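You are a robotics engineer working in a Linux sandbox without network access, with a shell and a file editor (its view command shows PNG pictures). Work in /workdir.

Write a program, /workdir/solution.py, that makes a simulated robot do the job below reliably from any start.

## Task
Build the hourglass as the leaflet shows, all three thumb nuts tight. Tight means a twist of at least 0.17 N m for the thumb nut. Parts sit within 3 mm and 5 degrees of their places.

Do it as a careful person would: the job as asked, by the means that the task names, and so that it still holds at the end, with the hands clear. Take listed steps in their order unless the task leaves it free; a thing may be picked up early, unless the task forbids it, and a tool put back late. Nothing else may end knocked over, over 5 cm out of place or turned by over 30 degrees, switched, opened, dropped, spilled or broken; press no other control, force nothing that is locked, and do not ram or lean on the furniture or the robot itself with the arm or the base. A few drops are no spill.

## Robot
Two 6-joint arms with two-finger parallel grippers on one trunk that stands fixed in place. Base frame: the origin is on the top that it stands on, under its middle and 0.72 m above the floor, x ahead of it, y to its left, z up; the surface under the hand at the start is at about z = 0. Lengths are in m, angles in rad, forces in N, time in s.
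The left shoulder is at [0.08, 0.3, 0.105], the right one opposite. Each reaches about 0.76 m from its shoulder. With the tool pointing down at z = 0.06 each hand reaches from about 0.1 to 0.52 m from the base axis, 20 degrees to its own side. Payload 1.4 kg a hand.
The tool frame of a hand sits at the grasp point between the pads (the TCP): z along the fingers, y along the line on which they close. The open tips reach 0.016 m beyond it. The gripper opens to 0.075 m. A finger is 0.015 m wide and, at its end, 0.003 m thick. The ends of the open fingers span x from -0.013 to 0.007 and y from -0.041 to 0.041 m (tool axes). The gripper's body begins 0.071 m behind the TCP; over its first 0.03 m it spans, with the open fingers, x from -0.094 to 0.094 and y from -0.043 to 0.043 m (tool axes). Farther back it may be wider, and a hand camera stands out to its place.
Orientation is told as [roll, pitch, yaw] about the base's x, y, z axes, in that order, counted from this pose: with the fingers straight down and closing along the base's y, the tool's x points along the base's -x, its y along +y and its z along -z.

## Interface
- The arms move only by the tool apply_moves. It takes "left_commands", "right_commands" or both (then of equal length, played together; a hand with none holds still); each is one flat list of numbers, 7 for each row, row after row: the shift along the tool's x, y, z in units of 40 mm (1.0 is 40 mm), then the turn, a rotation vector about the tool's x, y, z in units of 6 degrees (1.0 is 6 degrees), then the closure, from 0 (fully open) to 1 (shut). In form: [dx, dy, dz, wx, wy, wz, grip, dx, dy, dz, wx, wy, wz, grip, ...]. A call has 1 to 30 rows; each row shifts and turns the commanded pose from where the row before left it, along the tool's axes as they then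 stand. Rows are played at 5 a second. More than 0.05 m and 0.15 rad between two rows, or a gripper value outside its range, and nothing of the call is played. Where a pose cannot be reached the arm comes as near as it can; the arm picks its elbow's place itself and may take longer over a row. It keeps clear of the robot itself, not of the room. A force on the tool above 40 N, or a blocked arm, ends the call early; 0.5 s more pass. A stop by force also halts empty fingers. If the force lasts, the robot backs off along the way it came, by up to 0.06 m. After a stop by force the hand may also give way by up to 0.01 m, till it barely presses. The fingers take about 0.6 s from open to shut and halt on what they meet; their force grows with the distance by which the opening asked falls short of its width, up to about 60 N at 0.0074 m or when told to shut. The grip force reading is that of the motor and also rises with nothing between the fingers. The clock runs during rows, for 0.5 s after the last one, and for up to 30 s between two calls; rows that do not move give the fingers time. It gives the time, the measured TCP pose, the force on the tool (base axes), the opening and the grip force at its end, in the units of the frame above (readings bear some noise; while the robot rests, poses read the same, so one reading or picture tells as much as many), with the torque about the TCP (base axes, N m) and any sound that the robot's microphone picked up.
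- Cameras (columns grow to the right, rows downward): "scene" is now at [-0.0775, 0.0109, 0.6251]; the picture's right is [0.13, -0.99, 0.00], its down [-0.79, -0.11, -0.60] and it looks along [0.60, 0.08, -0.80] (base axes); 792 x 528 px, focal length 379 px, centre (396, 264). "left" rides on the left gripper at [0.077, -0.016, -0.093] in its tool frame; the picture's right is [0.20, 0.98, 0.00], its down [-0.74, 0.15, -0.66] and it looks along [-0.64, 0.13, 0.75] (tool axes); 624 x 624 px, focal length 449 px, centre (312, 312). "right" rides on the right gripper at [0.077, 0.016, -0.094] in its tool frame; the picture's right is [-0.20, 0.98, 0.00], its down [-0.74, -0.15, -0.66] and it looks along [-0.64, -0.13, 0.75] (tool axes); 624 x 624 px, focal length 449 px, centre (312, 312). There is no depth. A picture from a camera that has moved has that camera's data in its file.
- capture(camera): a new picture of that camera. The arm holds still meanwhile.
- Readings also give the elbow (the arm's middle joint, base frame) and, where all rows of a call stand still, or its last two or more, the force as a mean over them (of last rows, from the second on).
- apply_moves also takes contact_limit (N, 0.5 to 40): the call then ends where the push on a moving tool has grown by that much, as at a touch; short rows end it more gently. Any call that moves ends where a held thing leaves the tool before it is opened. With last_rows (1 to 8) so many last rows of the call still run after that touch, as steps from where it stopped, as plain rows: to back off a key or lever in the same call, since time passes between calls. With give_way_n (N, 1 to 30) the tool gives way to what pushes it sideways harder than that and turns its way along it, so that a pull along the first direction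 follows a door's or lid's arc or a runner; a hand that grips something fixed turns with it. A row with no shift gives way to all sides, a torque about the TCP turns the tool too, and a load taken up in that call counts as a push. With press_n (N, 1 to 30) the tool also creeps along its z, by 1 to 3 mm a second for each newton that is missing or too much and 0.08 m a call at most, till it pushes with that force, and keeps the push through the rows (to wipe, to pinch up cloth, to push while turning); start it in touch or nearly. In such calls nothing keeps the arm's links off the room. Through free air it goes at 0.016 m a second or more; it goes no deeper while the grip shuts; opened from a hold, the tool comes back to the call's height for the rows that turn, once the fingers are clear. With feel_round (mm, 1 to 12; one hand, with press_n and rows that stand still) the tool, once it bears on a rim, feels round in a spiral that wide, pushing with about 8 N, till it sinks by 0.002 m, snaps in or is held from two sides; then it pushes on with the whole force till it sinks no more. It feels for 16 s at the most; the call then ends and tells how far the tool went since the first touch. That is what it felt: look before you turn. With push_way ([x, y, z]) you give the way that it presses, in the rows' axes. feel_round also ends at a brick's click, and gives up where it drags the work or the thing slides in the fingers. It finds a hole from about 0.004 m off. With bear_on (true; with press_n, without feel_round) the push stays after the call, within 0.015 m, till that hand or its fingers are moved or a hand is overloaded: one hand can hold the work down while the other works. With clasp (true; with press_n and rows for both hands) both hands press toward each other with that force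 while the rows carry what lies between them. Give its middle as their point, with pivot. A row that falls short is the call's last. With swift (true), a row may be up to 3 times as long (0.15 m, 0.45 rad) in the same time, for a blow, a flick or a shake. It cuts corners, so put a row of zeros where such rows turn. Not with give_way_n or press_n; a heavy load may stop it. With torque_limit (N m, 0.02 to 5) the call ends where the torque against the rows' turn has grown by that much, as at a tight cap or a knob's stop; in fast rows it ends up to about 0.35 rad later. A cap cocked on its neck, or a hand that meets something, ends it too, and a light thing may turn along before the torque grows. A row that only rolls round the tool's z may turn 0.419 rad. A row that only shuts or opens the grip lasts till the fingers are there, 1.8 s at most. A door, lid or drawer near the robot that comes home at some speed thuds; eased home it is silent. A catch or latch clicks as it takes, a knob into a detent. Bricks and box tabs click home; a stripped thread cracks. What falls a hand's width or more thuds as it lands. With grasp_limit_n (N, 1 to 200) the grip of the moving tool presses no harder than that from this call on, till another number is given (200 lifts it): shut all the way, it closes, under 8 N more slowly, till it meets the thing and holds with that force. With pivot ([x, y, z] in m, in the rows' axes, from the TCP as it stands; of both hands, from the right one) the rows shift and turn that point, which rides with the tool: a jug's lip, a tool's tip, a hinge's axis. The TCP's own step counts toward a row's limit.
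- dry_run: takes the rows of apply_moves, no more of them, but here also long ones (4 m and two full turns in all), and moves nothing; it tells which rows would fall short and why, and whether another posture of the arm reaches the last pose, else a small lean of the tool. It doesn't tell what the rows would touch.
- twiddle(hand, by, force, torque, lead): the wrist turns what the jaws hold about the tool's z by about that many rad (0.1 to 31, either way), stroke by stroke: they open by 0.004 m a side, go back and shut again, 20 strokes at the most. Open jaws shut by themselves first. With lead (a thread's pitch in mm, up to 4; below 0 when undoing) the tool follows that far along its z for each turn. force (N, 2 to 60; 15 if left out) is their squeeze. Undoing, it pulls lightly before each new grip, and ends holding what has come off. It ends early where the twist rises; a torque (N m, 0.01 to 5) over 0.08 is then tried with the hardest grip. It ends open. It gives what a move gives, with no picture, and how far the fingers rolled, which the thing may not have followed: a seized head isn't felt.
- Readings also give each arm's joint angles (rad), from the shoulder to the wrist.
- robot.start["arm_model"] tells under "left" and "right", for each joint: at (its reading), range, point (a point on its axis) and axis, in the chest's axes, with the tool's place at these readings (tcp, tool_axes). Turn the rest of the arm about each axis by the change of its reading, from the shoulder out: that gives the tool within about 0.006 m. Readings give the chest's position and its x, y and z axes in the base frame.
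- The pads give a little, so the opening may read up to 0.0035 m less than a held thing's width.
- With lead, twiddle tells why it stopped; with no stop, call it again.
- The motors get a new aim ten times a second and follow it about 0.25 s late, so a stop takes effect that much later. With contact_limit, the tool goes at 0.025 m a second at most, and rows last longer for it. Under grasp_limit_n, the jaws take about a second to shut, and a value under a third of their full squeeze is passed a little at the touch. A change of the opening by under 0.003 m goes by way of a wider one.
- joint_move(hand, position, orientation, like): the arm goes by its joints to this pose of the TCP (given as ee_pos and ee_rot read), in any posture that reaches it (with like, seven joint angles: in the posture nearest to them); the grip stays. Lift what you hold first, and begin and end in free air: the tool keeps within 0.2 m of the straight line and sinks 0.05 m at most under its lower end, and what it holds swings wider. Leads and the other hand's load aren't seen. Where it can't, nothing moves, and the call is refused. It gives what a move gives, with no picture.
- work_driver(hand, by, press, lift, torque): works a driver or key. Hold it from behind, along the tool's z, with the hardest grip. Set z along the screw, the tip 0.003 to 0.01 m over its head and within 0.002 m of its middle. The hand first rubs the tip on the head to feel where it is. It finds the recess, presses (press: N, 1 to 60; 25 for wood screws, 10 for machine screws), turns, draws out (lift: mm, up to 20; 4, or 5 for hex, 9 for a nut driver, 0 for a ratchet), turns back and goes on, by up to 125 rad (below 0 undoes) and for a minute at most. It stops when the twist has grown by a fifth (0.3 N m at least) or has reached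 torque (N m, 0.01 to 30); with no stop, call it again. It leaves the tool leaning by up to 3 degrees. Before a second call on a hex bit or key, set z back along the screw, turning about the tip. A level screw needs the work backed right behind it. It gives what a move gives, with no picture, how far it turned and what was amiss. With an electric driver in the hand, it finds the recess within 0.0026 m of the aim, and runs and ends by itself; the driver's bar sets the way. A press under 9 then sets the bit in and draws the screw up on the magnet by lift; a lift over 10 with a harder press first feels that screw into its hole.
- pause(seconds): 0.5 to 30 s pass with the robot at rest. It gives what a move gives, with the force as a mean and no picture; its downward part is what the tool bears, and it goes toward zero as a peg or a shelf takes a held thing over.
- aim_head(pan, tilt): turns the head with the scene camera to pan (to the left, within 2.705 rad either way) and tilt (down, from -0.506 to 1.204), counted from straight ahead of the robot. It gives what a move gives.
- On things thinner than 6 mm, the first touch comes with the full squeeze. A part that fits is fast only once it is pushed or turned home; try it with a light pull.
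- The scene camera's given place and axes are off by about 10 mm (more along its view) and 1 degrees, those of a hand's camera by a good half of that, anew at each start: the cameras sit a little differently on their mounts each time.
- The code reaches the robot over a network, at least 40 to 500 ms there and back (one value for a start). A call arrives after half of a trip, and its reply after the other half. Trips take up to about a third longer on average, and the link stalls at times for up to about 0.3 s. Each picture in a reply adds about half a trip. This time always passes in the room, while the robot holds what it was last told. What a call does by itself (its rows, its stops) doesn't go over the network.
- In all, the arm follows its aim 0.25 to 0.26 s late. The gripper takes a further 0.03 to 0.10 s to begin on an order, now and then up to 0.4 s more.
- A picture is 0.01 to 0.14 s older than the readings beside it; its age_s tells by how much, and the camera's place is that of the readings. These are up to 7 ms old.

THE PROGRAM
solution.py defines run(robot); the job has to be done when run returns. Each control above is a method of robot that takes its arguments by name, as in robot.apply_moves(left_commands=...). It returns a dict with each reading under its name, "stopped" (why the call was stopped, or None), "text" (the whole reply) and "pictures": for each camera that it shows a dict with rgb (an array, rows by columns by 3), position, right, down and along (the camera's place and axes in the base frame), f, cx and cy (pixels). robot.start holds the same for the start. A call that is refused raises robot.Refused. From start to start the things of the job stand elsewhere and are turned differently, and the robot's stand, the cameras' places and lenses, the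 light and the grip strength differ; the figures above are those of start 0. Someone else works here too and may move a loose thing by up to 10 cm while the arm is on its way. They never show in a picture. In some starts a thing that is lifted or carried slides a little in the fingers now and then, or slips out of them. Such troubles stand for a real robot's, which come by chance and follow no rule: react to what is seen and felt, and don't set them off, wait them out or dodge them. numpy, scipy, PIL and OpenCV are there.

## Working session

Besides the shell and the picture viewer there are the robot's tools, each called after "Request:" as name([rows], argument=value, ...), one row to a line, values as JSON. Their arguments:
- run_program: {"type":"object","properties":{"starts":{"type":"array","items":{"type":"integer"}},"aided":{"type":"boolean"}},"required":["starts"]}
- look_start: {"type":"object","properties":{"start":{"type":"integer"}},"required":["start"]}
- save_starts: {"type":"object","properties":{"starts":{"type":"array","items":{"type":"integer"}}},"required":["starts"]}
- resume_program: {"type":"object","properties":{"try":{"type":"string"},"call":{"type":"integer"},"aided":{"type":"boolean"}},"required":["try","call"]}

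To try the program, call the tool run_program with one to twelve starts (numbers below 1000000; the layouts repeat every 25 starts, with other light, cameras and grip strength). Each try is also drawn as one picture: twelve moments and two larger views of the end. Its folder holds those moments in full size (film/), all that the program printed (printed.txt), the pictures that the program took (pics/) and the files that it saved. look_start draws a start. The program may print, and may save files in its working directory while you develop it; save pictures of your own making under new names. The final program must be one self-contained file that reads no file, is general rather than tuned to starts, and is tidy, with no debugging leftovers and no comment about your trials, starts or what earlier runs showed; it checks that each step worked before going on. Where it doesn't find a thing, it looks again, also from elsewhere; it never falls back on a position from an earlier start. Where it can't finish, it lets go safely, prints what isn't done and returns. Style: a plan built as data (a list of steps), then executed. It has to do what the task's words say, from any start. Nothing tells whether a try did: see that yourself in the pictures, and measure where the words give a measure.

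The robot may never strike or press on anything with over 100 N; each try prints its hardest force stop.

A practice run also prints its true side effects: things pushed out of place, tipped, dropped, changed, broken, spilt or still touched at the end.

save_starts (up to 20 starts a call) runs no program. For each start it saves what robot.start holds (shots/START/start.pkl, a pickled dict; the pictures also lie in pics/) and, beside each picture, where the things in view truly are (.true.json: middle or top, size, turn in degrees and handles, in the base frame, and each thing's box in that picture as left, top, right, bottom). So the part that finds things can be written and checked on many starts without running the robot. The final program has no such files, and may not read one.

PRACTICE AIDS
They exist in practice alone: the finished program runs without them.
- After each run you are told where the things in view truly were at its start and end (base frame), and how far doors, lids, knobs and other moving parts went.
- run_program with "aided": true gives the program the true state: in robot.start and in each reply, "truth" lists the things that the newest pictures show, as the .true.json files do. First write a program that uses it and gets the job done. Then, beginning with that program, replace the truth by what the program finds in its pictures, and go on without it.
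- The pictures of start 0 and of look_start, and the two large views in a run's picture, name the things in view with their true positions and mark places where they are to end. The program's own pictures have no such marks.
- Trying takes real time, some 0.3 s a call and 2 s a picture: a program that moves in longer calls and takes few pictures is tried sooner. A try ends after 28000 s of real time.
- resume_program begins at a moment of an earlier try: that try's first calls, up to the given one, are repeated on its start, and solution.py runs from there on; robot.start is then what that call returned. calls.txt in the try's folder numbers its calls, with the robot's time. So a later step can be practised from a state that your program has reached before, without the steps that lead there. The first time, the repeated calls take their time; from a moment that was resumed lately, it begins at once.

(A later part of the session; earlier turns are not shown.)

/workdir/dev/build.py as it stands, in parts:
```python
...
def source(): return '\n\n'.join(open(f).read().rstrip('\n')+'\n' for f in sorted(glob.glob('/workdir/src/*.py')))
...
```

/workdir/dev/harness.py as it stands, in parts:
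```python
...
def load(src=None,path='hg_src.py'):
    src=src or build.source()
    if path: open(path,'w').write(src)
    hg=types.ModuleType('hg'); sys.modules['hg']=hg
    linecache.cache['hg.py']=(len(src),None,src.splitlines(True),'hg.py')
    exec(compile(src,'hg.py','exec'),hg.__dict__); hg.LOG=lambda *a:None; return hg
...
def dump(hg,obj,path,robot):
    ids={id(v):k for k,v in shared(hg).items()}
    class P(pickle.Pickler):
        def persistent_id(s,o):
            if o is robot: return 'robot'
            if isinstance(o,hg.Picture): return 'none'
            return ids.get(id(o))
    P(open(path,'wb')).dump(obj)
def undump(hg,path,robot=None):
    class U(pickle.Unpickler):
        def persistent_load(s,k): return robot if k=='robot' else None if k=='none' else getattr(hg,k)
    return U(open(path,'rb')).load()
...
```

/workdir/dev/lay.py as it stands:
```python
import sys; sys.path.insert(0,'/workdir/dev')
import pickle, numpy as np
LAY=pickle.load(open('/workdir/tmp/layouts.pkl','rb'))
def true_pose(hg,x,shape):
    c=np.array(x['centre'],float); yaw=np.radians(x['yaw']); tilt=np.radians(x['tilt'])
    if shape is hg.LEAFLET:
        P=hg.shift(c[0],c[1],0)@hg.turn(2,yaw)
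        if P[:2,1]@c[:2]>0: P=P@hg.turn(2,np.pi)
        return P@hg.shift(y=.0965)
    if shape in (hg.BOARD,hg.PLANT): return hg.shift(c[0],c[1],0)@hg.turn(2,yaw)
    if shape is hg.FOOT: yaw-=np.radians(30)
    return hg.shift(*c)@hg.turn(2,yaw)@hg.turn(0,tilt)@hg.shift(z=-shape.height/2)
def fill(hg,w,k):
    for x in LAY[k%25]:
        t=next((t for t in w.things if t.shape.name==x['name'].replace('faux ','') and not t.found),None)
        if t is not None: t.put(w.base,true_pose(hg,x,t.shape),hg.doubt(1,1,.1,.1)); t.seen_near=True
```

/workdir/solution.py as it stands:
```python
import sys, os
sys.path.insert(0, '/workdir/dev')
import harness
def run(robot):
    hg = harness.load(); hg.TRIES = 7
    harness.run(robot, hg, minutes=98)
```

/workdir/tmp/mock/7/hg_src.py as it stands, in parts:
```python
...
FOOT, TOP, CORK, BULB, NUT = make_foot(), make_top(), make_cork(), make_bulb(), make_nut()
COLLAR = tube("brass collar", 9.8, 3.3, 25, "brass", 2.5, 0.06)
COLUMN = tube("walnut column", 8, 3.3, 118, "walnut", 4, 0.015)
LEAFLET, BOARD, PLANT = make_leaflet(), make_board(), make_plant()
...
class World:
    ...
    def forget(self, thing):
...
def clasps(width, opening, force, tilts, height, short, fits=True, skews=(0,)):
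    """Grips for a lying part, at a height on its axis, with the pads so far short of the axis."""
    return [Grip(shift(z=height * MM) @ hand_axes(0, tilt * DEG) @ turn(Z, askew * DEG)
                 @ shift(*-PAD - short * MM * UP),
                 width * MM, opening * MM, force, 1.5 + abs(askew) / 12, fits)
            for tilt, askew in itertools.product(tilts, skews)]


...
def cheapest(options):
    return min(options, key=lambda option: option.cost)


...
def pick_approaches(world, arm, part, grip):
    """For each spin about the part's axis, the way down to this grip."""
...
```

```bash
cd /workdir; cat dev/mock.py | head -120; cat src/20_shapes* | sed -n 1,200p | grep -n -A12 "^BULB"; tail -30 tmp/mock/8/trace.txt | cut -c1-200
```

```text
"""kinematic mock of the robot with ideal vision: logic checks only.  python3 dev/mock.py layout"""
import sys, os; sys.path.insert(0,'/workdir/dev')
import harness, numpy as np
from lay import LAY, true_pose
k=int(sys.argv[1]); d='/workdir/tmp/mock/%d'%k+os.environ.get('NUT',''); os.system('rm -rf '+d); os.makedirs(d); os.chdir(d)
hg=harness.load(); from hg import *
import pickle
rng=np.random.default_rng(k+int(os.environ.get('SEED',0)))
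class T:
    def __init__(s,shape,pose): s.shape,s.pose=shape,pose; s.on=None
class A: pass
class Mock:
    class Refused(Exception): pass
    def __init__(s):
        st=pickle.load(open('/workdir/shots/%d/start.pkl'%k,'rb')); s.t=0
        s.things=[T(sh,true_pose(hg,x,sh)) for x in LAY[k%25] for sh in set(INVENTORY) if sh.name==x['name'].replace('faux ','')]
        if k%25==0: s.things.append(T(COLUMN,shift(.61,.404,.008)))
        if k%25==6: s.things.append(T(CORK,shift(.3,.43,0)))
        s.foot=next(t for t in s.things if t.shape is FOOT); s.arms={}; s.w=World(type('R',(),{'start':st}))
        for side,a in s.w.arms.items():
            m=s.arms[side]=A(); m.a=a; m.motors=a.motors.copy(); m.cmd=a.tool_at(a.motors); m.bias=rng.normal(size=6)*OFFSET_DOUBT*.8; m.gap=.075; m.held=None; m.loaded=False
            m.cam=nudge(a.mount,rng.normal(size=6)*doubt(4,4,.3,.3)); m.fr=FRICTION*rng.uniform(.7,1.3,6)
        s.cam0=st['pictures']['scene']; s.pan0,s.tilt0=s.pan,s.tilt=st['head pan, tilt']; s.camerr=rng.normal(size=6)*doubt(5,10,.5,.5); s.worst={}
        hands={e:s.reply(e)['pictures'][e] for e in ('left','right')}; s.start=s.reply('scene'); s.start['pictures'].update(hands)
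    def tool(s,m): return m.a.tool_at(m.motors+m.bias)
    def reply(s,eye=None):
        r={'stopped':None,'time_s':s.t,'text':'','pictures':{}}
        for side,m in s.arms.items():
            P=m.a.tool_at(m.motors); R=(P@inverse(POINT_DOWN))[:3,:3]
            r.update({side+'_ee_pos':P[:3,3].tolist(),side+'_ee_rot':[np.arctan2(R[2,1],R[2,2]),-np.arcsin(R[2,0]),np.arctan2(R[1,0],R[0,0])],side+'_finger_gap':m.gap,
                      side+'_ft_torque':[0,0,.05+getattr(m.held,'tw',0)],side+'_wrist_force':[0,0,0],side+'_joint angles':list(np.insert(m.motors*[-m.a.sign,1,1,1,-m.a.sign,-m.a.sign]+[0,0,0,0,np.pi/2,0],2,0))})
        r['truth']=[{'name':t.shape.name,'centre':(t.pose@shift(z=t.shape.height/2))[:3,3],'yaw':0,'tilt':np.degrees(lean(t.pose))} for t in s.things if t.shape not in SCENERY]
        if eye:
            if eye=='scene':
                c=s.cam0; P=camera_pose(c['position'],[c['right'],c['down'],c['along']]); H=lambda p,t:shift(-.04,0,.6)@turn(Z,p)@turn(Y,t)
                P=H(s.pan,s.tilt)@inverse(H(s.pan0,s.tilt0))@P; s.eye=P@nudge(np.eye(4),s.camerr); f,W,Hh=379,792,528
            else: m=s.arms[eye]; P=m.a.tool_at(m.motors)@m.a.mount; s.eye=s.tool(m)@m.cam; f,W,Hh=449,624,624; s.hand=m
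            r['pictures'][eye]=dict(position=P[:3,3],right=P[:3,0],down=P[:3,1],along=P[:3,2],f=f,cx=W/2,cy=Hh/2,size=(W,Hh))
        return r
    def capture(s,camera): s.t+=.4; return s.reply(camera)
    def aim_head(s,pan,tilt): s.pan,s.tilt=pan,tilt; s.t+=1; return s.reply()
    def joint_move(s,**kw):
        m=s.arms[kw['hand']]; m.cmd=m.a.tool_at(m.motors); return s.reply()
    def dry_run(s,**kw):
        for side,m in s.arms.items():
            cmd=m.cmd
            for i,row in enumerate(np.reshape(kw.get(side+'_commands',[]),(-1,7))):
                cmd=cmd@nudge(np.eye(4),np.r_[row[:3]*.04,row[3:6]*6*DEG])
                if m.a.guard_gaps(m.a.solve(cmd)[0][None])[0]<-.001: return {'stopped':None,side+' hand would fall short':'row %d'%(i+1)}
        return {'stopped':None}
    def pause(s,seconds): s.t+=seconds; return s.reply()
    def drop(s,t):
        L=inverse(s.foot.pose)@t.pose; xy=L[:2,3]; rod=RODS[norm(RODS-xy).argmin()]; z=0; upright=lean(t.pose)<.6
        if t.shape in (COLLAR,COLUMN,NUT) and norm(rod-xy)<.005: xy=rod; z={COLLAR:.018,COLUMN:.043,NUT:min(.179,t.pose[2,3]) if t.on else .179}[t.shape]; t.on=True
        elif norm(xy)<.005: xy=0*xy; z={CORK:.155 if L[2,3]>.1 else .013,BULB:.014,TOP:.161}[t.shape]
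        elif norm(xy)<.067: z=.018
        if z==0 and not upright and lean(t.pose)<2.2:
            c=(t.pose@shift(z=t.shape.height/2))[:3,3]; spy_log('MOCK lay',(c[2]-t.shape.radius)*1000,np.degrees(lean(t.pose)))
            t.pose=shift(c[0],c[1],t.shape.radius)@turn(Z,heading(t.pose[:3,2]))@turn(Y,np.pi/2)@shift(z=-t.shape.height/2)
        if upright:
            if abs(t.pose[2,3]-z)>.006: spy_log('MOCK fall %s %.0f mm'%(t.shape.name,(t.pose[2,3]-z)*1000))
            t.pose=s.foot.pose@shift(*xy,z)@turn(Z,heading(L[:3,0]))
    def apply_moves(s,**kw):
        s.t+=.9
        for side,m in s.arms.items():
            for row in np.reshape(kw.get(side+'_commands',[]),(-1,7)):
                if norm(row[:3])*.04>.05 or norm(row[3:6])*6*DEG>.15: raise s.Refused('row too long')
                s.t+=.2; m.cmd=m.cmd@nudge(np.eye(4),np.r_[row[:3]*.04,row[3:6]*6*DEG]); aim,spare=m.a.solve(m.cmd)
                m.loaded=bool(m.held) and (m.loaded or norm(row[:6])>1e-3)
                if m.loaded and not m.held.on: aim=aim+m.a.torques_of(aim,[(TOOL,m.held.shape.mass*1.05,(m.inhand@shift(z=min(m.held.shape.height/2,.05)))[:3,3])])/STIFFNESS
                if spare<-.02: spy_log('MOCK unreachable',aim)
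                m.motors=np.clip(m.motors,aim-m.fr*rng.uniform(.93,1.07,6),aim+m.fr*rng.uniform(.93,1.07,6)); tool=s.tool(m); gap=.075*(1-row[6])
                if m.held:
                    t=m.held
                    if t.shape is NUT and t.on:
                        spin=heading(tool[:3,1])
                        if t.pose[2,3]<=.173: t.tw=min(.3,getattr(t,'tw',0)+max(0,-wrap(spin-m.spin))/DEG*.0046)
                        t.pose[2,3]=max(.173,t.pose[2,3]+wrap(spin-m.spin)/(2*np.pi)*MM); m.spin=spin
                        if getattr(t,'tw',0)>.12 and 'torque_limit' in kw:
                            m.cmd=m.a.tool_at(m.motors); return dict(s.reply(),stopped='torque')
                    else: t.pose=tool@m.inhand
                    if gap>m.gap+.001: s.drop(t); m.held=None
                if not m.held:
                    if gap<m.gap-.001:
                        for t in s.things:
                            if t.shape in GRIPS:
                                w=GRIPS[t.shape][0].width; L=inverse(tool)@t.pose; pad=(inverse(L)@shift(*PAD))[:3,3]
                                if t.shape is BULB and pad[2]<.138: w=.056
                                off=norm(pad[:2])-(.0415 if t.shape is TOP else 0)
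                                if gap<w<m.gap and abs(off)<.012 and -.002<pad[2]<t.shape.height+.008:
                                    if t.shape is not TOP and not (t.shape is NUT and t.on): t.pose=shift(*-tool[:3,1]*(L@shift(z=pad[2]))[1,3])@t.pose
                                    if t.shape in (NUT,COLLAR) and not t.on:
                                        L=inverse(tool)@t.pose; a=np.arcsin(L[1,2]); ax=unit(cross(L[:3,2],np.eye(3)[1])); t.pose=tool@shift(*PAD)@nudge(np.eye(4),np.r_[0,0,0,-a*ax])@shift(*-PAD)@L
                                    m.held=t; m.inhand=inverse(tool)@t.pose; m.gap=w-.001; m.spin=heading(tool[:3,1])
                    if not m.held: m.gap=gap
                if m.gap<.002:
                    for t in s.things:
                        if t.shape is CORK and abs(t.pose[2,3]-.018)<1e-4:
                            P=carry(tool,SHUT_FINGERS); v=(t.pose[:3,3]-P[P[:,2]<.03])[:,:2]
                            if len(v) and norm(v).min()<.02:
                                u=v[norm(v).argmin()]; t.pose[:2,3]+=unit(u)*(.02-norm(u))
                                if norm((t.pose-s.foot.pose)[:2,3])<.003: t.pose[:3,3]=*s.foot.pose[:2,3],.013
                if (m.gap>.07 or m.gap<.002) and not m.held:
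                    for t in s.things:
                        if t.shape in (COLLAR,NUT,CORK) and abs(t.pose[2,3])<.002 and lean(t.pose)<.1:
                            P=carry(tool,SHUT_FINGERS+np.sign(SHUT_FINGERS[:,[1]])*[0,m.gap/2,0]); v=(t.pose[:3,3]-P[P[:,2]<t.shape.height])[:,:2]
                            if len(v) and norm(v).min()<t.shape.radius:
                                u=v[norm(v).argmin()]; t.pose[:2,3]+=unit(u)*(t.shape.radius-norm(u))
                fr=link_frames(m.a.base,m.motors+m.bias)
                for t in s.things:
                    if t is m.held: continue
                    B=balls_of(t.shape,t.pose)
                    for name,link,local,solid in m.a.body(m.gap):
                        g=gap_to_balls(solid,(fr[link]@local)[None],B)[0]
                        if g<-.001 and not (name=='tip' and t.shape is not FOOT): spy_log('MOCK touch',name,t.shape.name,'%.1f'%(g*1000))
        return s.reply()
def spy_log(*a): hg.LOG(*a)
M=Mock()
def pic(s,shot): s.size=np.array(shot['size']); s.focal=shot['f']; s.centre=np.array([shot['cx'],shot['cy']])-.5
hg.Picture.__init__=pic; hg.World.learn_table_tone=lambda s:None
 124  196.2  view left [0.816 0.2   0.027] 0.25 bulb []
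 126  198.3   travel [-0.199  1.     0.667  0.7   -0.14   1.953] None -> None calls 2 cpu 0.1
 127  198.7   look left cpu 0.0 bulb(0,1,-0 t90/90)
 127  198.7  view left [0.816 0.2   0.027] 0.25 bulb [[0.68  0.301 0.211]]
 131  208.3   travel [-0.097  0.862  0.643  0.858  0.116 -1.628] None -> None calls 4 cpu 0.4
 132  208.7   look left cpu 0.0 boar bulb(-0,1,-0 t90/90) colu(-0,1,-0)
 132  208.7 PRINT   no glass bulb can be taken as it lies; trying again
 132  208.7 recover bulb
 133  210.4  withdraw  -> None calls 1 cpu 0.1
 133  210.4 === step 3 stand the bulb in the ring
 133  210.4 clear_doubts bulb
 133  210.4 pick_up bulb
 133  210.4  clear_doubts bulb
 133  210.4  choose_pick World [bulb] bulb False -> <inf > calls 0 cpu 0.0
 133  210.4  choose_pick World [bulb] bulb True -> <inf > calls 0 cpu 1.7
 133  210.4  choose_pick World [bulb] bulb False -> <inf > calls 0 cpu 0.0
 133  210.4  choose_pick World [bulb] bulb True -> <inf > calls 0 cpu 1.6
 133  210.4  choose_pick World [bulb] bulb False -> <inf > calls 0 cpu 0.0
 133  210.4  choose_pick World [bulb] bulb True -> <inf > calls 0 cpu 1.6
 133  210.4  shove bulb
 133  210.4  view left [0.816 0.2   0.027] 0.25 bulb []
 135  212.1   travel [-0.097  0.862  0.644  0.858  0.116 -1.628] None -> None calls 2 cpu 0.1
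 136  212.5   look left cpu 0.0 boar bulb(-0,1,-0 t90/90) colu(-0,1,-0)
 136  212.5  view left [0.816 0.2   0.027] 0.25 bulb [[0.615 0.121 0.27 ]]
 140  222.1   travel [-0.1    0.991  0.675  0.697  0.114  1.86 ] None -> None calls 4 cpu 0.5
 141  222.5   look left cpu 0.0 leaf bulb(-0,1,-0 t90/90)
 141  222.5 PRINT Stopped: no glass bulb can be taken as it lies. Not done: stand the bulb in the ring; put the other cork ring on the bulb; put a collar on rod 1; put a collar on rod 2; put a collar 
 141  222.5 let_go 
 141  222.5  empty_hands 
 145  233.9  travel [ 1.43 -0.22  1.2   1.5   0.    0.  ] -> None calls 4 cpu 0.5
```

```bash
cd /workdir; cat src/30_kin*; cat src/80_room*
```

```text
# -------------------------------------------------------------- kinematics
# Joints: base turn, shoulder, elbow, wrist pitch, wrist yaw, roll.

SHOULDER, UPPER_ARM, FOREARM, BEND = (0.02, 0.0, 0.105), 0.264, 0.2522, 0.2402
WRIST, HAND, CRANK = 0.074, 0.1663, 0.044
CHAIN = [(shift(), Z), (shift(*SHOULDER), Y), (shift(z=UPPER_ARM) @ turn(Y, -BEND), Y),
         (shift(z=FOREARM) @ turn(Y, BEND), Y), (shift(z=WRIST), X), (shift(), Z)]
TOOL = len(CHAIN)
LOWEST = np.array([-2.55, -1.536, BEND + 0.1, -1.536, -1.536, -2.059])
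HIGHEST = np.array([2.55, 2.059, 3.054, 1.536, 1.536, 2.059])
POINT_DOWN = turn(Y, np.pi)
FULL_GAP = 75 * MM
PAD = np.array([0.5 * MM, 0, 9 * MM])   # the spot of the fingertips that bears on a part


def link_frames(base, joints):
    """The frames of the six links and of the tool."""
    frame, frames = shift(*base), []
    for i, (offset, axis) in enumerate(CHAIN):
        frame = frame @ offset @ turn(axis, joints[..., i])
        frames.append(frame)
    return np.stack(frames + [frame @ shift(CRANK, 0, HAND)], -3)


def joint_twists(base, joints):
    """One column for each joint: its motion as a twist about the base's origin."""
    frames = link_frames(base, joints)
    axes = np.array([frames[i, :3, axis] for i, (_, axis) in enumerate(CHAIN)])
    return np.vstack([cross(frames[:TOOL, :3, 3], axes).T, axes.T])


def solve_joints(base, tools):
    """The joints for tool poses, and how far the arm is from its full stretch."""
    wrist = (tools @ shift(-CRANK, 0, -HAND))[..., :3, 3] - base
    azimuth = heading(wrist)
    along = (turn(Z, -azimuth) @ tools)[..., :3, 2]
    pitch = np.arctan2(along[..., 0], along[..., 2]) % (2 * np.pi)
    yaw = -np.arcsin(np.clip(along[..., 1], -1, 1))
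    out = norm(wrist[..., :2]) - SHOULDER[0] - WRIST * np.sin(pitch)
    up = wrist[..., 2] - SHOULDER[2] - WRIST * np.cos(pitch)
    cosine = (out ** 2 + up ** 2 - UPPER_ARM ** 2 - FOREARM ** 2) / (2 * UPPER_ARM * FOREARM)
    fold = np.arccos(np.clip(cosine, -1, 1))
    shoulder = np.arctan2(out, up) - np.arctan2(FOREARM * np.sin(fold),
                                                UPPER_ARM + FOREARM * np.cos(fold))
    rest = turn(X, -yaw) @ turn(Y, -pitch) @ turn(Z, -azimuth) @ tools
    joints = np.stack([azimuth, shoulder, fold + BEND, pitch - shoulder - fold - BEND, yaw,
                       heading(rest[..., :3, 0])], -1)
    return joints, 2 * (0.992 - cosine)


def hand_axes(azimuth, tilt):
    """Fingers leaning toward the azimuth; the camera is below for a positive tilt."""
    return turn(Z, azimuth) @ turn(Y, -np.asarray(tilt)) @ POINT_DOWN


def finger(sections, side):
    """A stretch of a finger from (z, least x, thickness) sections in mm."""
    return Solid([[x * MM, side * y * MM, z * MM] for z, least, thickness in sections
                  for x in (least, 7) for y in (0, thickness)])


FINGERTIPS = {side: finger([(16, -7, 3), (-12, -28, 7)], side) for side in (1, -1)}
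FINGER_ROOTS = {side: finger([(-12, -28, 7), (-56, -90, 25), (-70, -94, 25)], side)
                for side in (1, -1)}
PALM = Solid.box((-0.094, 0.028), (-0.043, 0.043), (-0.1, -0.07))
MOTOR = Solid.prism([(0.03, -0.2), (0.03, -0.1)], (-CRANK, 0))
LINKS = [(1, Solid.box((-0.035, 0.035), (-0.045, 0.045), (-0.03, UPPER_ARM + 0.03))),
         (2, Solid.box((-0.075, 0.03), (-0.035, 0.035), (-0.02, FOREARM + 0.02))),
         (3, Solid.box((-0.095, 0.03), (-0.033, 0.033), (-0.03, WRIST + 0.033)))]
CAMERA_STALK = Solid([[x + dx, y, z + dz] for x, z in ((-0.015, -0.125), (0.085, -0.112))
                      for y in (-0.014, 0.014) for dx, dz in ((0, -0.007), (0, 0.007))])
# -------------------------------------------------------------------- room

AMPLE = 50 * MM
CARRY_HEIGHT = 0.27   # a part is carried no higher than this where there is a choice
PADDING = {"link": 6 * MM, "palm": 0.0, "camera": 5 * MM, "finger": 0.0, "tip": 0.0}
DRAWN_IN = (-0.6, 1.7, 1.45, 0.0)   # from the shoulder to the wrist, for turning past a wall
HEAD_POLE = np.array([[0, 0, 0.02, 0.055], [-0.04, 0, 0.62, 0.08]]
                     + [[-0.03, 0, z, 0.045] for z in np.arange(0.08, 0.58, 0.04)])


def balls_of(shape, pose, padding=0.0):
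    return np.c_[carry(pose, shape.balls[:, :3]), shape.balls[:, 3] + padding]


def gap_to_balls(body, poses, balls):
    """For each pose of a solid or a load, how far it is from the nearest ball."""
    gaps = np.full(len(poses), AMPLE)
    centres = carry(poses, body.centre[None])[:, 0]
    reach = body.radius + AMPLE + balls[:, 3]
    near = ((balls[:, :3] + reach[:, None] > centres.min(0))
            & (balls[:, :3] - reach[:, None] < centres.max(0))).all(1)
    balls, reach = balls[near], reach[near]
    squares = (dot(centres, centres)[:, None] - 2 * centres @ balls[:, :3].T
               + dot(balls[:, :3], balls[:, :3]))
    i, j = np.nonzero(squares < reach ** 2)
    local = np.einsum("ki,kij->kj", balls[j, :3] - poses[i, :3, 3], poses[i, :3, :3])
    np.minimum.at(gaps, i, body.distance(local) - balls[j, 3])
    return gaps


class Room:
    """The room about one arm.

    The load is a (thing, pose in the tool) that the hand carries. The fingers may
    come up to the touched things; the fingertips and the load to the grazed ones.
    Only such a hand, or a straddling one, may have things between its open fingers;
    the other arm is taken to be parked meanwhile.
    """

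    def __init__(self, world, arm, gap, load=None, touched=(), grazed=(), straddling=False):
        self.arm, self.wall = arm, world.wall()
        self.landing = bool(touched or grazed)
        self.parts = arm.body(gap)
        if load is not None:
            self.parts += [("load", TOOL, load[1], solid) for solid in load[0].shape.solids]
        elif not (straddling or self.landing) and gap > MM:
            between_fingers = Solid.box((-0.02, 0.007), (-gap / 2, gap / 2), (-0.07, 0.012))
            self.parts.append(("tip", TOOL, np.eye(4), between_fingers))
        fixed = [HEAD_POLE] + [other.balls(parked=self.landing)
                               for other in world.arms.values() if other is not arm]
        fixed += [balls_of(thing.shape, thing.missed_at) for thing in world.things
                  if not thing.found and thing.missed_at is not None]
        things = {thing: balls_of(thing.shape, thing.pose, world.padding(thing))
                  for thing in world.found() if load is None or thing is not load[0]}
        spared = {"finger": touched, "tip": [*touched, *grazed], "load": grazed}
        self.balls = {name: np.vstack(fixed + [balls for thing, balls in things.items()
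                                               if thing not in spared.get(name, ())])
                      for name in [*PADDING, "load"]}

    def clearance(self, joints):
        """For each posture, the least distance to anything; below 0 where it collides."""
        frames = link_frames(self.arm.base, joints.reshape(-1, 6))
        wrist_out = dot(frames[:, 4, :3, 3] - self.arm.base, frames[:, 0, :3, 0])
        least = np.minimum(self.arm.guard_gaps(joints.reshape(-1, 6) - self.arm.errors[0]),
                           np.minimum(AMPLE, wrist_out - 40 * MM))
        for posture in self.arm.barred:
            least = np.minimum(least, sweep(posture, joints.reshape(-1, 6)) - 25 * MM)
        for name, link, local, solid in self.parts:
            poses = frames[:, link] @ local
            corners = carry(poses, solid.corners)
            gaps = [gap_to_balls(solid, poses, self.balls[name]),
                    (corners @ self.wall[:3] + self.wall[3]).min(1)]
            if link > 1:
                grazing = self.landing and name in ("tip", "load")
                gaps.append(corners[..., 2].min(1) + 12 * MM * grazing)
            least = np.minimum(least, np.min(gaps, 0) - PADDING.get(name, 0.0))
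        return least.reshape(joints.shape[:-1])

    def route(self, start, goal):
        """Postures from the start to the goal, by way of raised postures where that is safer.

        Gives None if no free way is found.
        """
        ends = np.array([start, goal])
        floors = self.clearance(ends) - 1.5 * MM
        dice, costs = np.random.default_rng(len(self.arm.barred)), {}

        def leg(a, b):
            """The postures on a straight leg, their clearances, and which of them will do."""
            postures = between(a, b, 12 * MM)
            clear = self.clearance(postures)
            floor = (floors + 0.07 * sweep(ends, postures[:, None])).min(1)
            return postures, clear, clear > np.minimum(floor, 5 * MM)

        def cost(corners):
            total = 0.0
            for a, b in zip(corners, corners[1:]):
                key = (a.tobytes(), b.tobytes())
                if key not in costs:
                    postures, clear, free = leg(a, b)
                    risk = 1 + 40 * np.exp(-np.maximum(clear, 0) / (10 * MM))
                    if self.arm.held:
                        heights = link_frames(self.arm.base, postures)[:, TOOL, 2, 3]
                        risk += 30 * np.maximum(heights - CARRY_HEIGHT, 0)
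                    costs[key] = risk.mean() * sweep(a, b) if free.all() else np.inf
                total += costs[key]
                if total >= best_cost:
                    break
            return total

        def raised(joints, angle):
            return np.clip(joints - [0, angle, 0, 0, 0, 0], LOWEST + 0.05, HIGHEST - 0.05)

        lifts = sorted(itertools.product((0, 0.2, 0.45, 0.8), repeat=2), key=sum)
        best, best_cost = None, np.inf
        for i, lift in zip(range(100), itertools.cycle(lifts)):
            vias = [raised(start, lift[0]), raised(goal, lift[1])]
            if i >= len(lifts):
                if best is not None and (i > 60 or best_cost < 0.3 + 4 * sweep(start, goal)):
                    break
                if i < 60 or i % 3:
                    vias.insert(1, raised(sum(vias) / 2 + 0.35 * dice.standard_normal(6), 0.2))
                else:
                    vias[1:1] = [np.r_[via[0], DRAWN_IN, via[5]] for via in vias]
            corners = [start, *vias, goal]
            total = cost(corners)
            if total < best_cost:
                best, best_cost = corners, total
        if best is None:
            best = grow_trees(start, goal, leg, dice)
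            if best is None:
                return None
            for _ in range(4 * len(best)):
                i, j = sorted(dice.integers(len(best), size=2))
                if j > i + 1 and cost([best[i], best[j]]) < cost(best[i:j + 1]):
                    best[i + 1:j] = []
        return np.vstack([between(a, b, 12 * MM) for a, b in zip(best, best[1:]) if (a != b).any()]
                         or [goal])


def grow_trees(start, goal, leg, dice):
    """Grows a tree of free ways from either end; gives the corners of the way where they meet."""
    trees = [[[start]], [[goal]]]
    for i in range(700):
        order = trees[::(-1) ** i]
        target = order[0][dice.integers(len(order[0]))][-1] + 0.5 * dice.standard_normal(6)
        target = np.clip(target, LOWEST + 0.08, HIGHEST - 0.08)
        for tree in order:
            way = tree[sweep(np.array([way[-1] for way in tree]), target).argmin()]
            postures, _, free = leg(way[-1], target)
            count = len(free) if free.all() else free.argmin() - 1
            if count < 1:
                break
            target = postures[count - 1]
            tree.append(way + [target])
        else:
            if free.all():
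                return trees[0][-1] + trees[1][-1][-2::-1]
    return None


LEVERS = np.array([0.42, 0.42, 0.4, 0.25, 0.2, 0.13])


def sweep(start, goal):
    """About how far the hand moves between two postures."""
    return norm((goal - start) * LEVERS)


def between(start, goal, step):
    count = int(sweep(start, goal) / step) + 1
    return np.linspace(start, goal, count + 1)[1:]
```

```bash
cd /workdir; grep -n -A10 "BULB" src/20_shapes* | head -40; ls tmp/mock/8/ck | tail -2; cat > tmp/l8.py <<'E'
import sys,glob; sys.path.insert(0,'/workdir/dev')
import harness, numpy as np, itertools
hg=harness.load(path=None); from hg import *
from lay import LAY
for x in LAY[8]: print(x['name'],x['centre'],x.get('yaw'),x.get('tilt'))
b,k,n=harness.undump(hg,sorted(glob.glob('/workdir/tmp/mock/8/ck/*'))[-1])
w=b.world; p=w.bulb; print(p.pose)
arm=w.arms['left']
for h in (8,20,29,123,132,142):
  res=[]
  for tilt,sk in itertools.product(range(-170,181,10),(-30,-15,0,15,30)):
    g=clasps(56 if 15<h<135 else 24,70 if 15<h<135 else 46,32,(tilt,),h,-3 if 15<h<135 else 0,False,(sk,))[0]
    a=cheapest(pick_approaches(w,arm,p,g))
    if np.isfinite(a.cost): res.append((round(a.cost,1),tilt,sk))
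  print(h,sorted(res)[:8])
E
python3 tmp/l8.py
```

```text
5:RECESS_FLOOR, BULB_LEVEL = 13 * MM, 14 * MM
6-ROD_TOP = 184 * MM
7-RODS = 51 * MM * circle(3)[:, :2]
8-COLUMN_LEVEL, TOP_LEVEL, NUT_LEVEL = 43 * MM, 161 * MM, 173 * MM
9-TOP_FACE = NUT_LEVEL
10-NUT_START = 179 * MM   # where a nut rests before its thread takes
11-UPPER_RING_LEVEL = 155 * MM
12-BOARD_HEIGHT = 8 * MM
13-
14-# Colours against the table's, as (warmth, greenness, lightness): mean, spread.
15-TINTS = {
--
250:FOOT, TOP, CORK, BULB, NUT = make_foot(), make_top(), make_cork(), make_bulb(), make_nut()
251-COLLAR = tube("brass collar", 9.8, 3.3, 25, "brass", 2.5, 0.06)
252-COLUMN = tube("walnut column", 8, 3.3, 118, "walnut", 4, 0.015)
253-LEAFLET, BOARD, PLANT = make_leaflet(), make_board(), make_plant()
254-OPEN_FINGERS, MARKED_NUT = make_fingertips(), make_nut(marked=True)
255-DISC = Shape("marble disc", 15 * MM, 67 * MM, "marble", 9 * MM).lathe(
256-    [(67, 14), (67, 15), (19, 15), (19, 14)])
0124_3.pkl
0133_3.pkl
marble foot [0.455, 0.172, 0.092] -146.0 0
glass bulb [0.816, 0.199, 0.027] 31.0 90
cork ring [0.431, 0.367, 0.006] -123.0 0
marble top [0.296, -0.047, 0.006] -149.0 0
brass collar [0.608, 0.139, 0.013] -154.0 0
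walnut column [0.693, 0.375, 0.067] -151.0 0
brass collar [0.416, 0.018, 0.013] -72.0 0
walnut column [0.641, 0.346, 0.067] -151.0 0
brass collar [0.336, 0.258, 0.013] 179.0 0
walnut column [0.588, 0.317, 0.067] -151.0 0
thumb nut [0.21, 0.226, 0.009] -85.0 0
thumb nut [0.169, 0.045, 0.009] -24.0 0
thumb nut [0.258, 0.187, 0.009] 3.0 0
parts board [0.66, 0.311, 0.012] -151.0 0
leaflet [0.632, -0.024, 0.133] -135.0 0
faux plant [0.775, 0.527, 0.105] -135.0 0
cork ring [0.423, 0.51, 0.006] -168.0 0
[[ 0.     0.856  0.517  0.777]
 [ 0.001  0.517 -0.856  0.265]
 [-1.     0.    -0.     0.027]
 [ 0.     0.     0.     1.   ]]
8 []
20 []
29 []
123 []
132 []
142 []
```

```bash
cd /workdir; cat > tmp/l8.py <<'E'
import sys,glob; sys.path.insert(0,'/workdir/dev')
import harness, numpy as np, itertools
hg=harness.load(path=None); from hg import *
from lay import LAY
for k in range(25):
    d={x['name']:x for x in LAY[k]}
    print(k,d['glass bulb']['centre'],d['glass bulb']['tilt'],d['parts board']['centre'][:2],end=' | ' if k%2==0 else '\n')
b,k,n=harness.undump(hg,sorted(glob.glob('/workdir/tmp/mock/8/ck/*'))[-1])
w=b.world; p=w.bulb
arm=w.arms['left']
for drop in ((COLUMN,),(COLUMN,BOARD),(COLUMN,BOARD,LEAFLET,COLLAR,FOOT,PLANT)):
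 for t in w.things:
   if t.shape in drop and t.found: w.forget(t); t.missed_at=None
 print([d.name for d in drop])
 for h in (8,20,29,142):
  res=[]
  for tilt,sk in itertools.product(range(-170,181,10),(-45,-30,-15,0,15,30,45)):
    g=clasps(56 if 15<h<135 else 24,70 if 15<h<135 else 46,32,(tilt,),h,-3 if 15<h<135 else 0,False,(sk,))[0]
    a=cheapest(pick_approaches(w,arm,p,g))
    if np.isfinite(a.cost): res.append((round(a.cost,1),tilt,sk))
  print(h,sorted(res)[:8])
E
python3 tmp/l8.py; ls shots/8 shots/8/pics
```

```text
0 [0.593, 0.213, 0.076] 0 [0.577, 0.341] | shots/8:
pics
start.pkl

shots/8/pics:
000_left.json
000_left.png
000_left.true.json
000_right.json
000_right.png
000_right.true.json
000_scene.json
000_scene.png
000_scene.true.jsonTraceback (most recent call last):
  File "/workdir/tmp/l8.py", line 7, in <module>
    print(k,d['glass bulb']['centre'],d['glass bulb']['tilt'],d['parts board']['centre'][:2],end=' | ' if k%2==0 else '\n')
                                                              ~^^^^^^^^^^^^^^^
KeyError: 'parts board'
```

```bash
cd /workdir; sed -i "s/d\['parts board'\]\['centre'\]\[:2\]/d.get('parts board',{'centre':[]})['centre'][:2]/; s/d\['glass bulb'\]\['centre'\],d\['glass bulb'\]\['tilt'\]/d.get('glass bulb',{}).get('centre'),d.get('glass bulb',{}).get('tilt')/" tmp/l8.py; python3 tmp/l8.py
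```

```text
0 [0.593, 0.213, 0.076] 0 [0.577, 0.341] | 1 [0.538, 0.43, 0.076] 0 []
2 [0.745, 0.26, 0.076] 0 [0.594, 0.301] | 3 [0.475, 0.387, 0.076] 0 [0.573, 0.237]
4 [0.511, 0.091, 0.055] 54 [0.425, 0.195] | 5 [0.568, 0.122, 0.076] 0 [0.61, 0.347]
6 [0.602, 0.408, 0.076] 0 [0.523, 0.269] | 7 [0.381, 0.39, 0.027] 90 [0.299, 0.209]
8 [0.816, 0.199, 0.027] 90 [0.66, 0.311] | 9 [0.634, 0.259, 0.084] 0 []
10 [0.61, 0.173, 0.076] 0 [0.532, 0.227] | 11 [0.554, 0.388, 0.027] 90 [0.61, 0.28]
12 [0.63, 0.162, 0.027] 90 [0.646, 0.32] | 13 [0.617, 0.271, 0.084] 0 []
14 [0.477, 0.511, 0.076] 0 [0.68, 0.306] | 15 [0.567, 0.348, 0.084] 0 [0.559, 0.408]
16 [0.594, 0.41, 0.076] 0 [0.566, 0.223] | 17 [0.695, 0.166, 0.027] 90 []
18 [0.409, 0.268, 0.076] 0 [0.627, 0.261] | 19 [0.507, 0.471, 0.076] 0 []
20 [0.696, 0.285, 0.076] 0 [0.587, 0.309] | 21 [0.594, 0.212, 0.076] 0 [0.605, 0.386]
22 [0.35, -0.199, 0.084] 0 [] | 23 [0.626, 0.161, 0.027] 90 [0.638, 0.312]
24 [0.384, 0.296, 0.076] 0 [0.584, 0.226] | ['walnut column']
8 []
20 []
29 []
142 []
['walnut column', 'parts board']
8 [(np.float64(12.5), 150, 45)]
20 []
29 []
142 []
['walnut column', 'parts board', 'leaflet', 'brass collar', 'marble foot', 'plant']
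8 [(np.float64(12.5), 150, 45)]
20 []
29 []
142 []
```

View /workdir/shots/8/pics/000_scene.png

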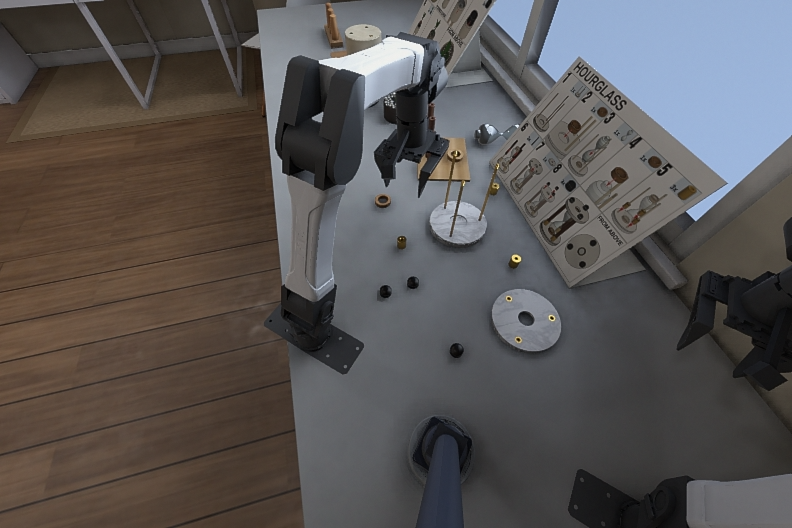

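```bash
cd /workdir; rm -rf tmp/src_029; cp -r src tmp/src_029; cat > dev/final.py <<'E'
"""python3 dev/final.py [rec MINUTES] -> solution.py without LOG lines"""
import sys,re; sys.path.insert(0,'/workdir/dev'); import build
s=re.sub(r'\n *LOG\(.*','',build.source())
if len(sys.argv)>1:
    s+='''

class Recorder:
    def __init__(self, robot):
        import pickle, time
        self.robot, self.start, self.Refused = robot, robot.start, robot.Refused
        self.file, until = open("record.pkl", "wb"), time.time() + 60 * %s
        self.keep = lambda entry: (pickle.dump(entry, self.file), self.file.flush())
        self.late = lambda: time.time() > until
        self.keep(robot.start)

    def __getattr__(self, name):
        def call(**arguments):
            if self.late():
                raise TimeoutError
            try:
                reply = getattr(self.robot, name)(**arguments)
            except self.Refused as refusal:
                self.keep((name, arguments, str(refusal)))
                raise
            packed = {eye: dict(shot, rgb=cv2.imencode(".png", shot["rgb"])[1])
                      for eye, shot in reply.get("pictures", {}).items() if name == "capture"}
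            self.keep((name, arguments, dict(reply, pictures=packed)))
            return reply
        return call


run_plan = run


def run(robot):
    try:
        run_plan(Recorder(robot))
    except TimeoutError:
        print("Out of time.")
''' % sys.argv[2]
open('/workdir/solution.py','w').write(s)
E
python3 dev/final.py rec 95; grep -n "LOG\|pictures\|Refused" solution.py; python3 -m pyflakes solution.py 2>&1 | head; awk 'length>105' solution.py | wc -l; head -40 solution.py; python3 -c "
import time;t=time.time();import solution;print(time.time()-t)"
```

```text
937:        self.misses = 0       # pictures in a row that should have shown it and did not
1054:        self.told_mount = inverse(self.tool_at(self.motors)) @ shot_pose(reading["pictures"][side])
1243:        self.pictures = 0
1259:        return thing.seen_at == self.pictures
1285:        self.take_in(eye, self.robot.capture(camera=eye)["pictures"][eye], things)
1289:        self.pictures += 1
1410:        thing.misses, thing.seen_at = 0, self.pictures
1825:        with contextlib.suppress(self.robot.Refused):
2404:        self.world.take_in("scene", self.world.robot.start["pictures"]["scene"])
2496:            if shape in fallen or shape is BULB and world.pictures > 3:
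3343:    except (Trouble, robot.Refused) as trouble:
3351:        self.robot, self.start, self.Refused = robot, robot.start, robot.Refused
3363:            except self.Refused as refusal:
3367:                      for eye, shot in reply.get("pictures", {}).items() if name == "capture"}
3368:            self.keep((name, arguments, dict(reply, pictures=packed)))
python3.13: No module named pyflakes
0
"""Builds the hourglass of the leaflet with a two-armed robot.

The program keeps one estimate (a Kalman filter) of the errors of the arms and
cameras and of the pose of every part. Each picture refines it by fitting the
outlines of the parts' models to the edges in the picture. Grasps and paths are
chosen against that estimate, and each step is checked by sight before the next
one begins. PLAN, at the end of the file, lists the steps.

Poses are 4x4 matrices. A twist is a shift and a rotation vector, six numbers.
"""
import contextlib
import itertools
import re
from dataclasses import dataclass, replace

import cv2
import numpy as np
from scipy.spatial import ConvexHull

cv2.setNumThreads(1)

MM = 0.001
DEG = np.pi / 180
X, Y, Z = range(3)
UP = np.array([0.0, 0.0, 1.0])


class Trouble(Exception):
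    """A step did not go as meant; it may be tried again."""


class Stopped(Trouble):
    """The robot ended a move early."""


class Barred(Trouble):
    """The robot can't take a posture that was planned."""


# ---------------------------------------------------------------- geometry
0.39082789421081543
```

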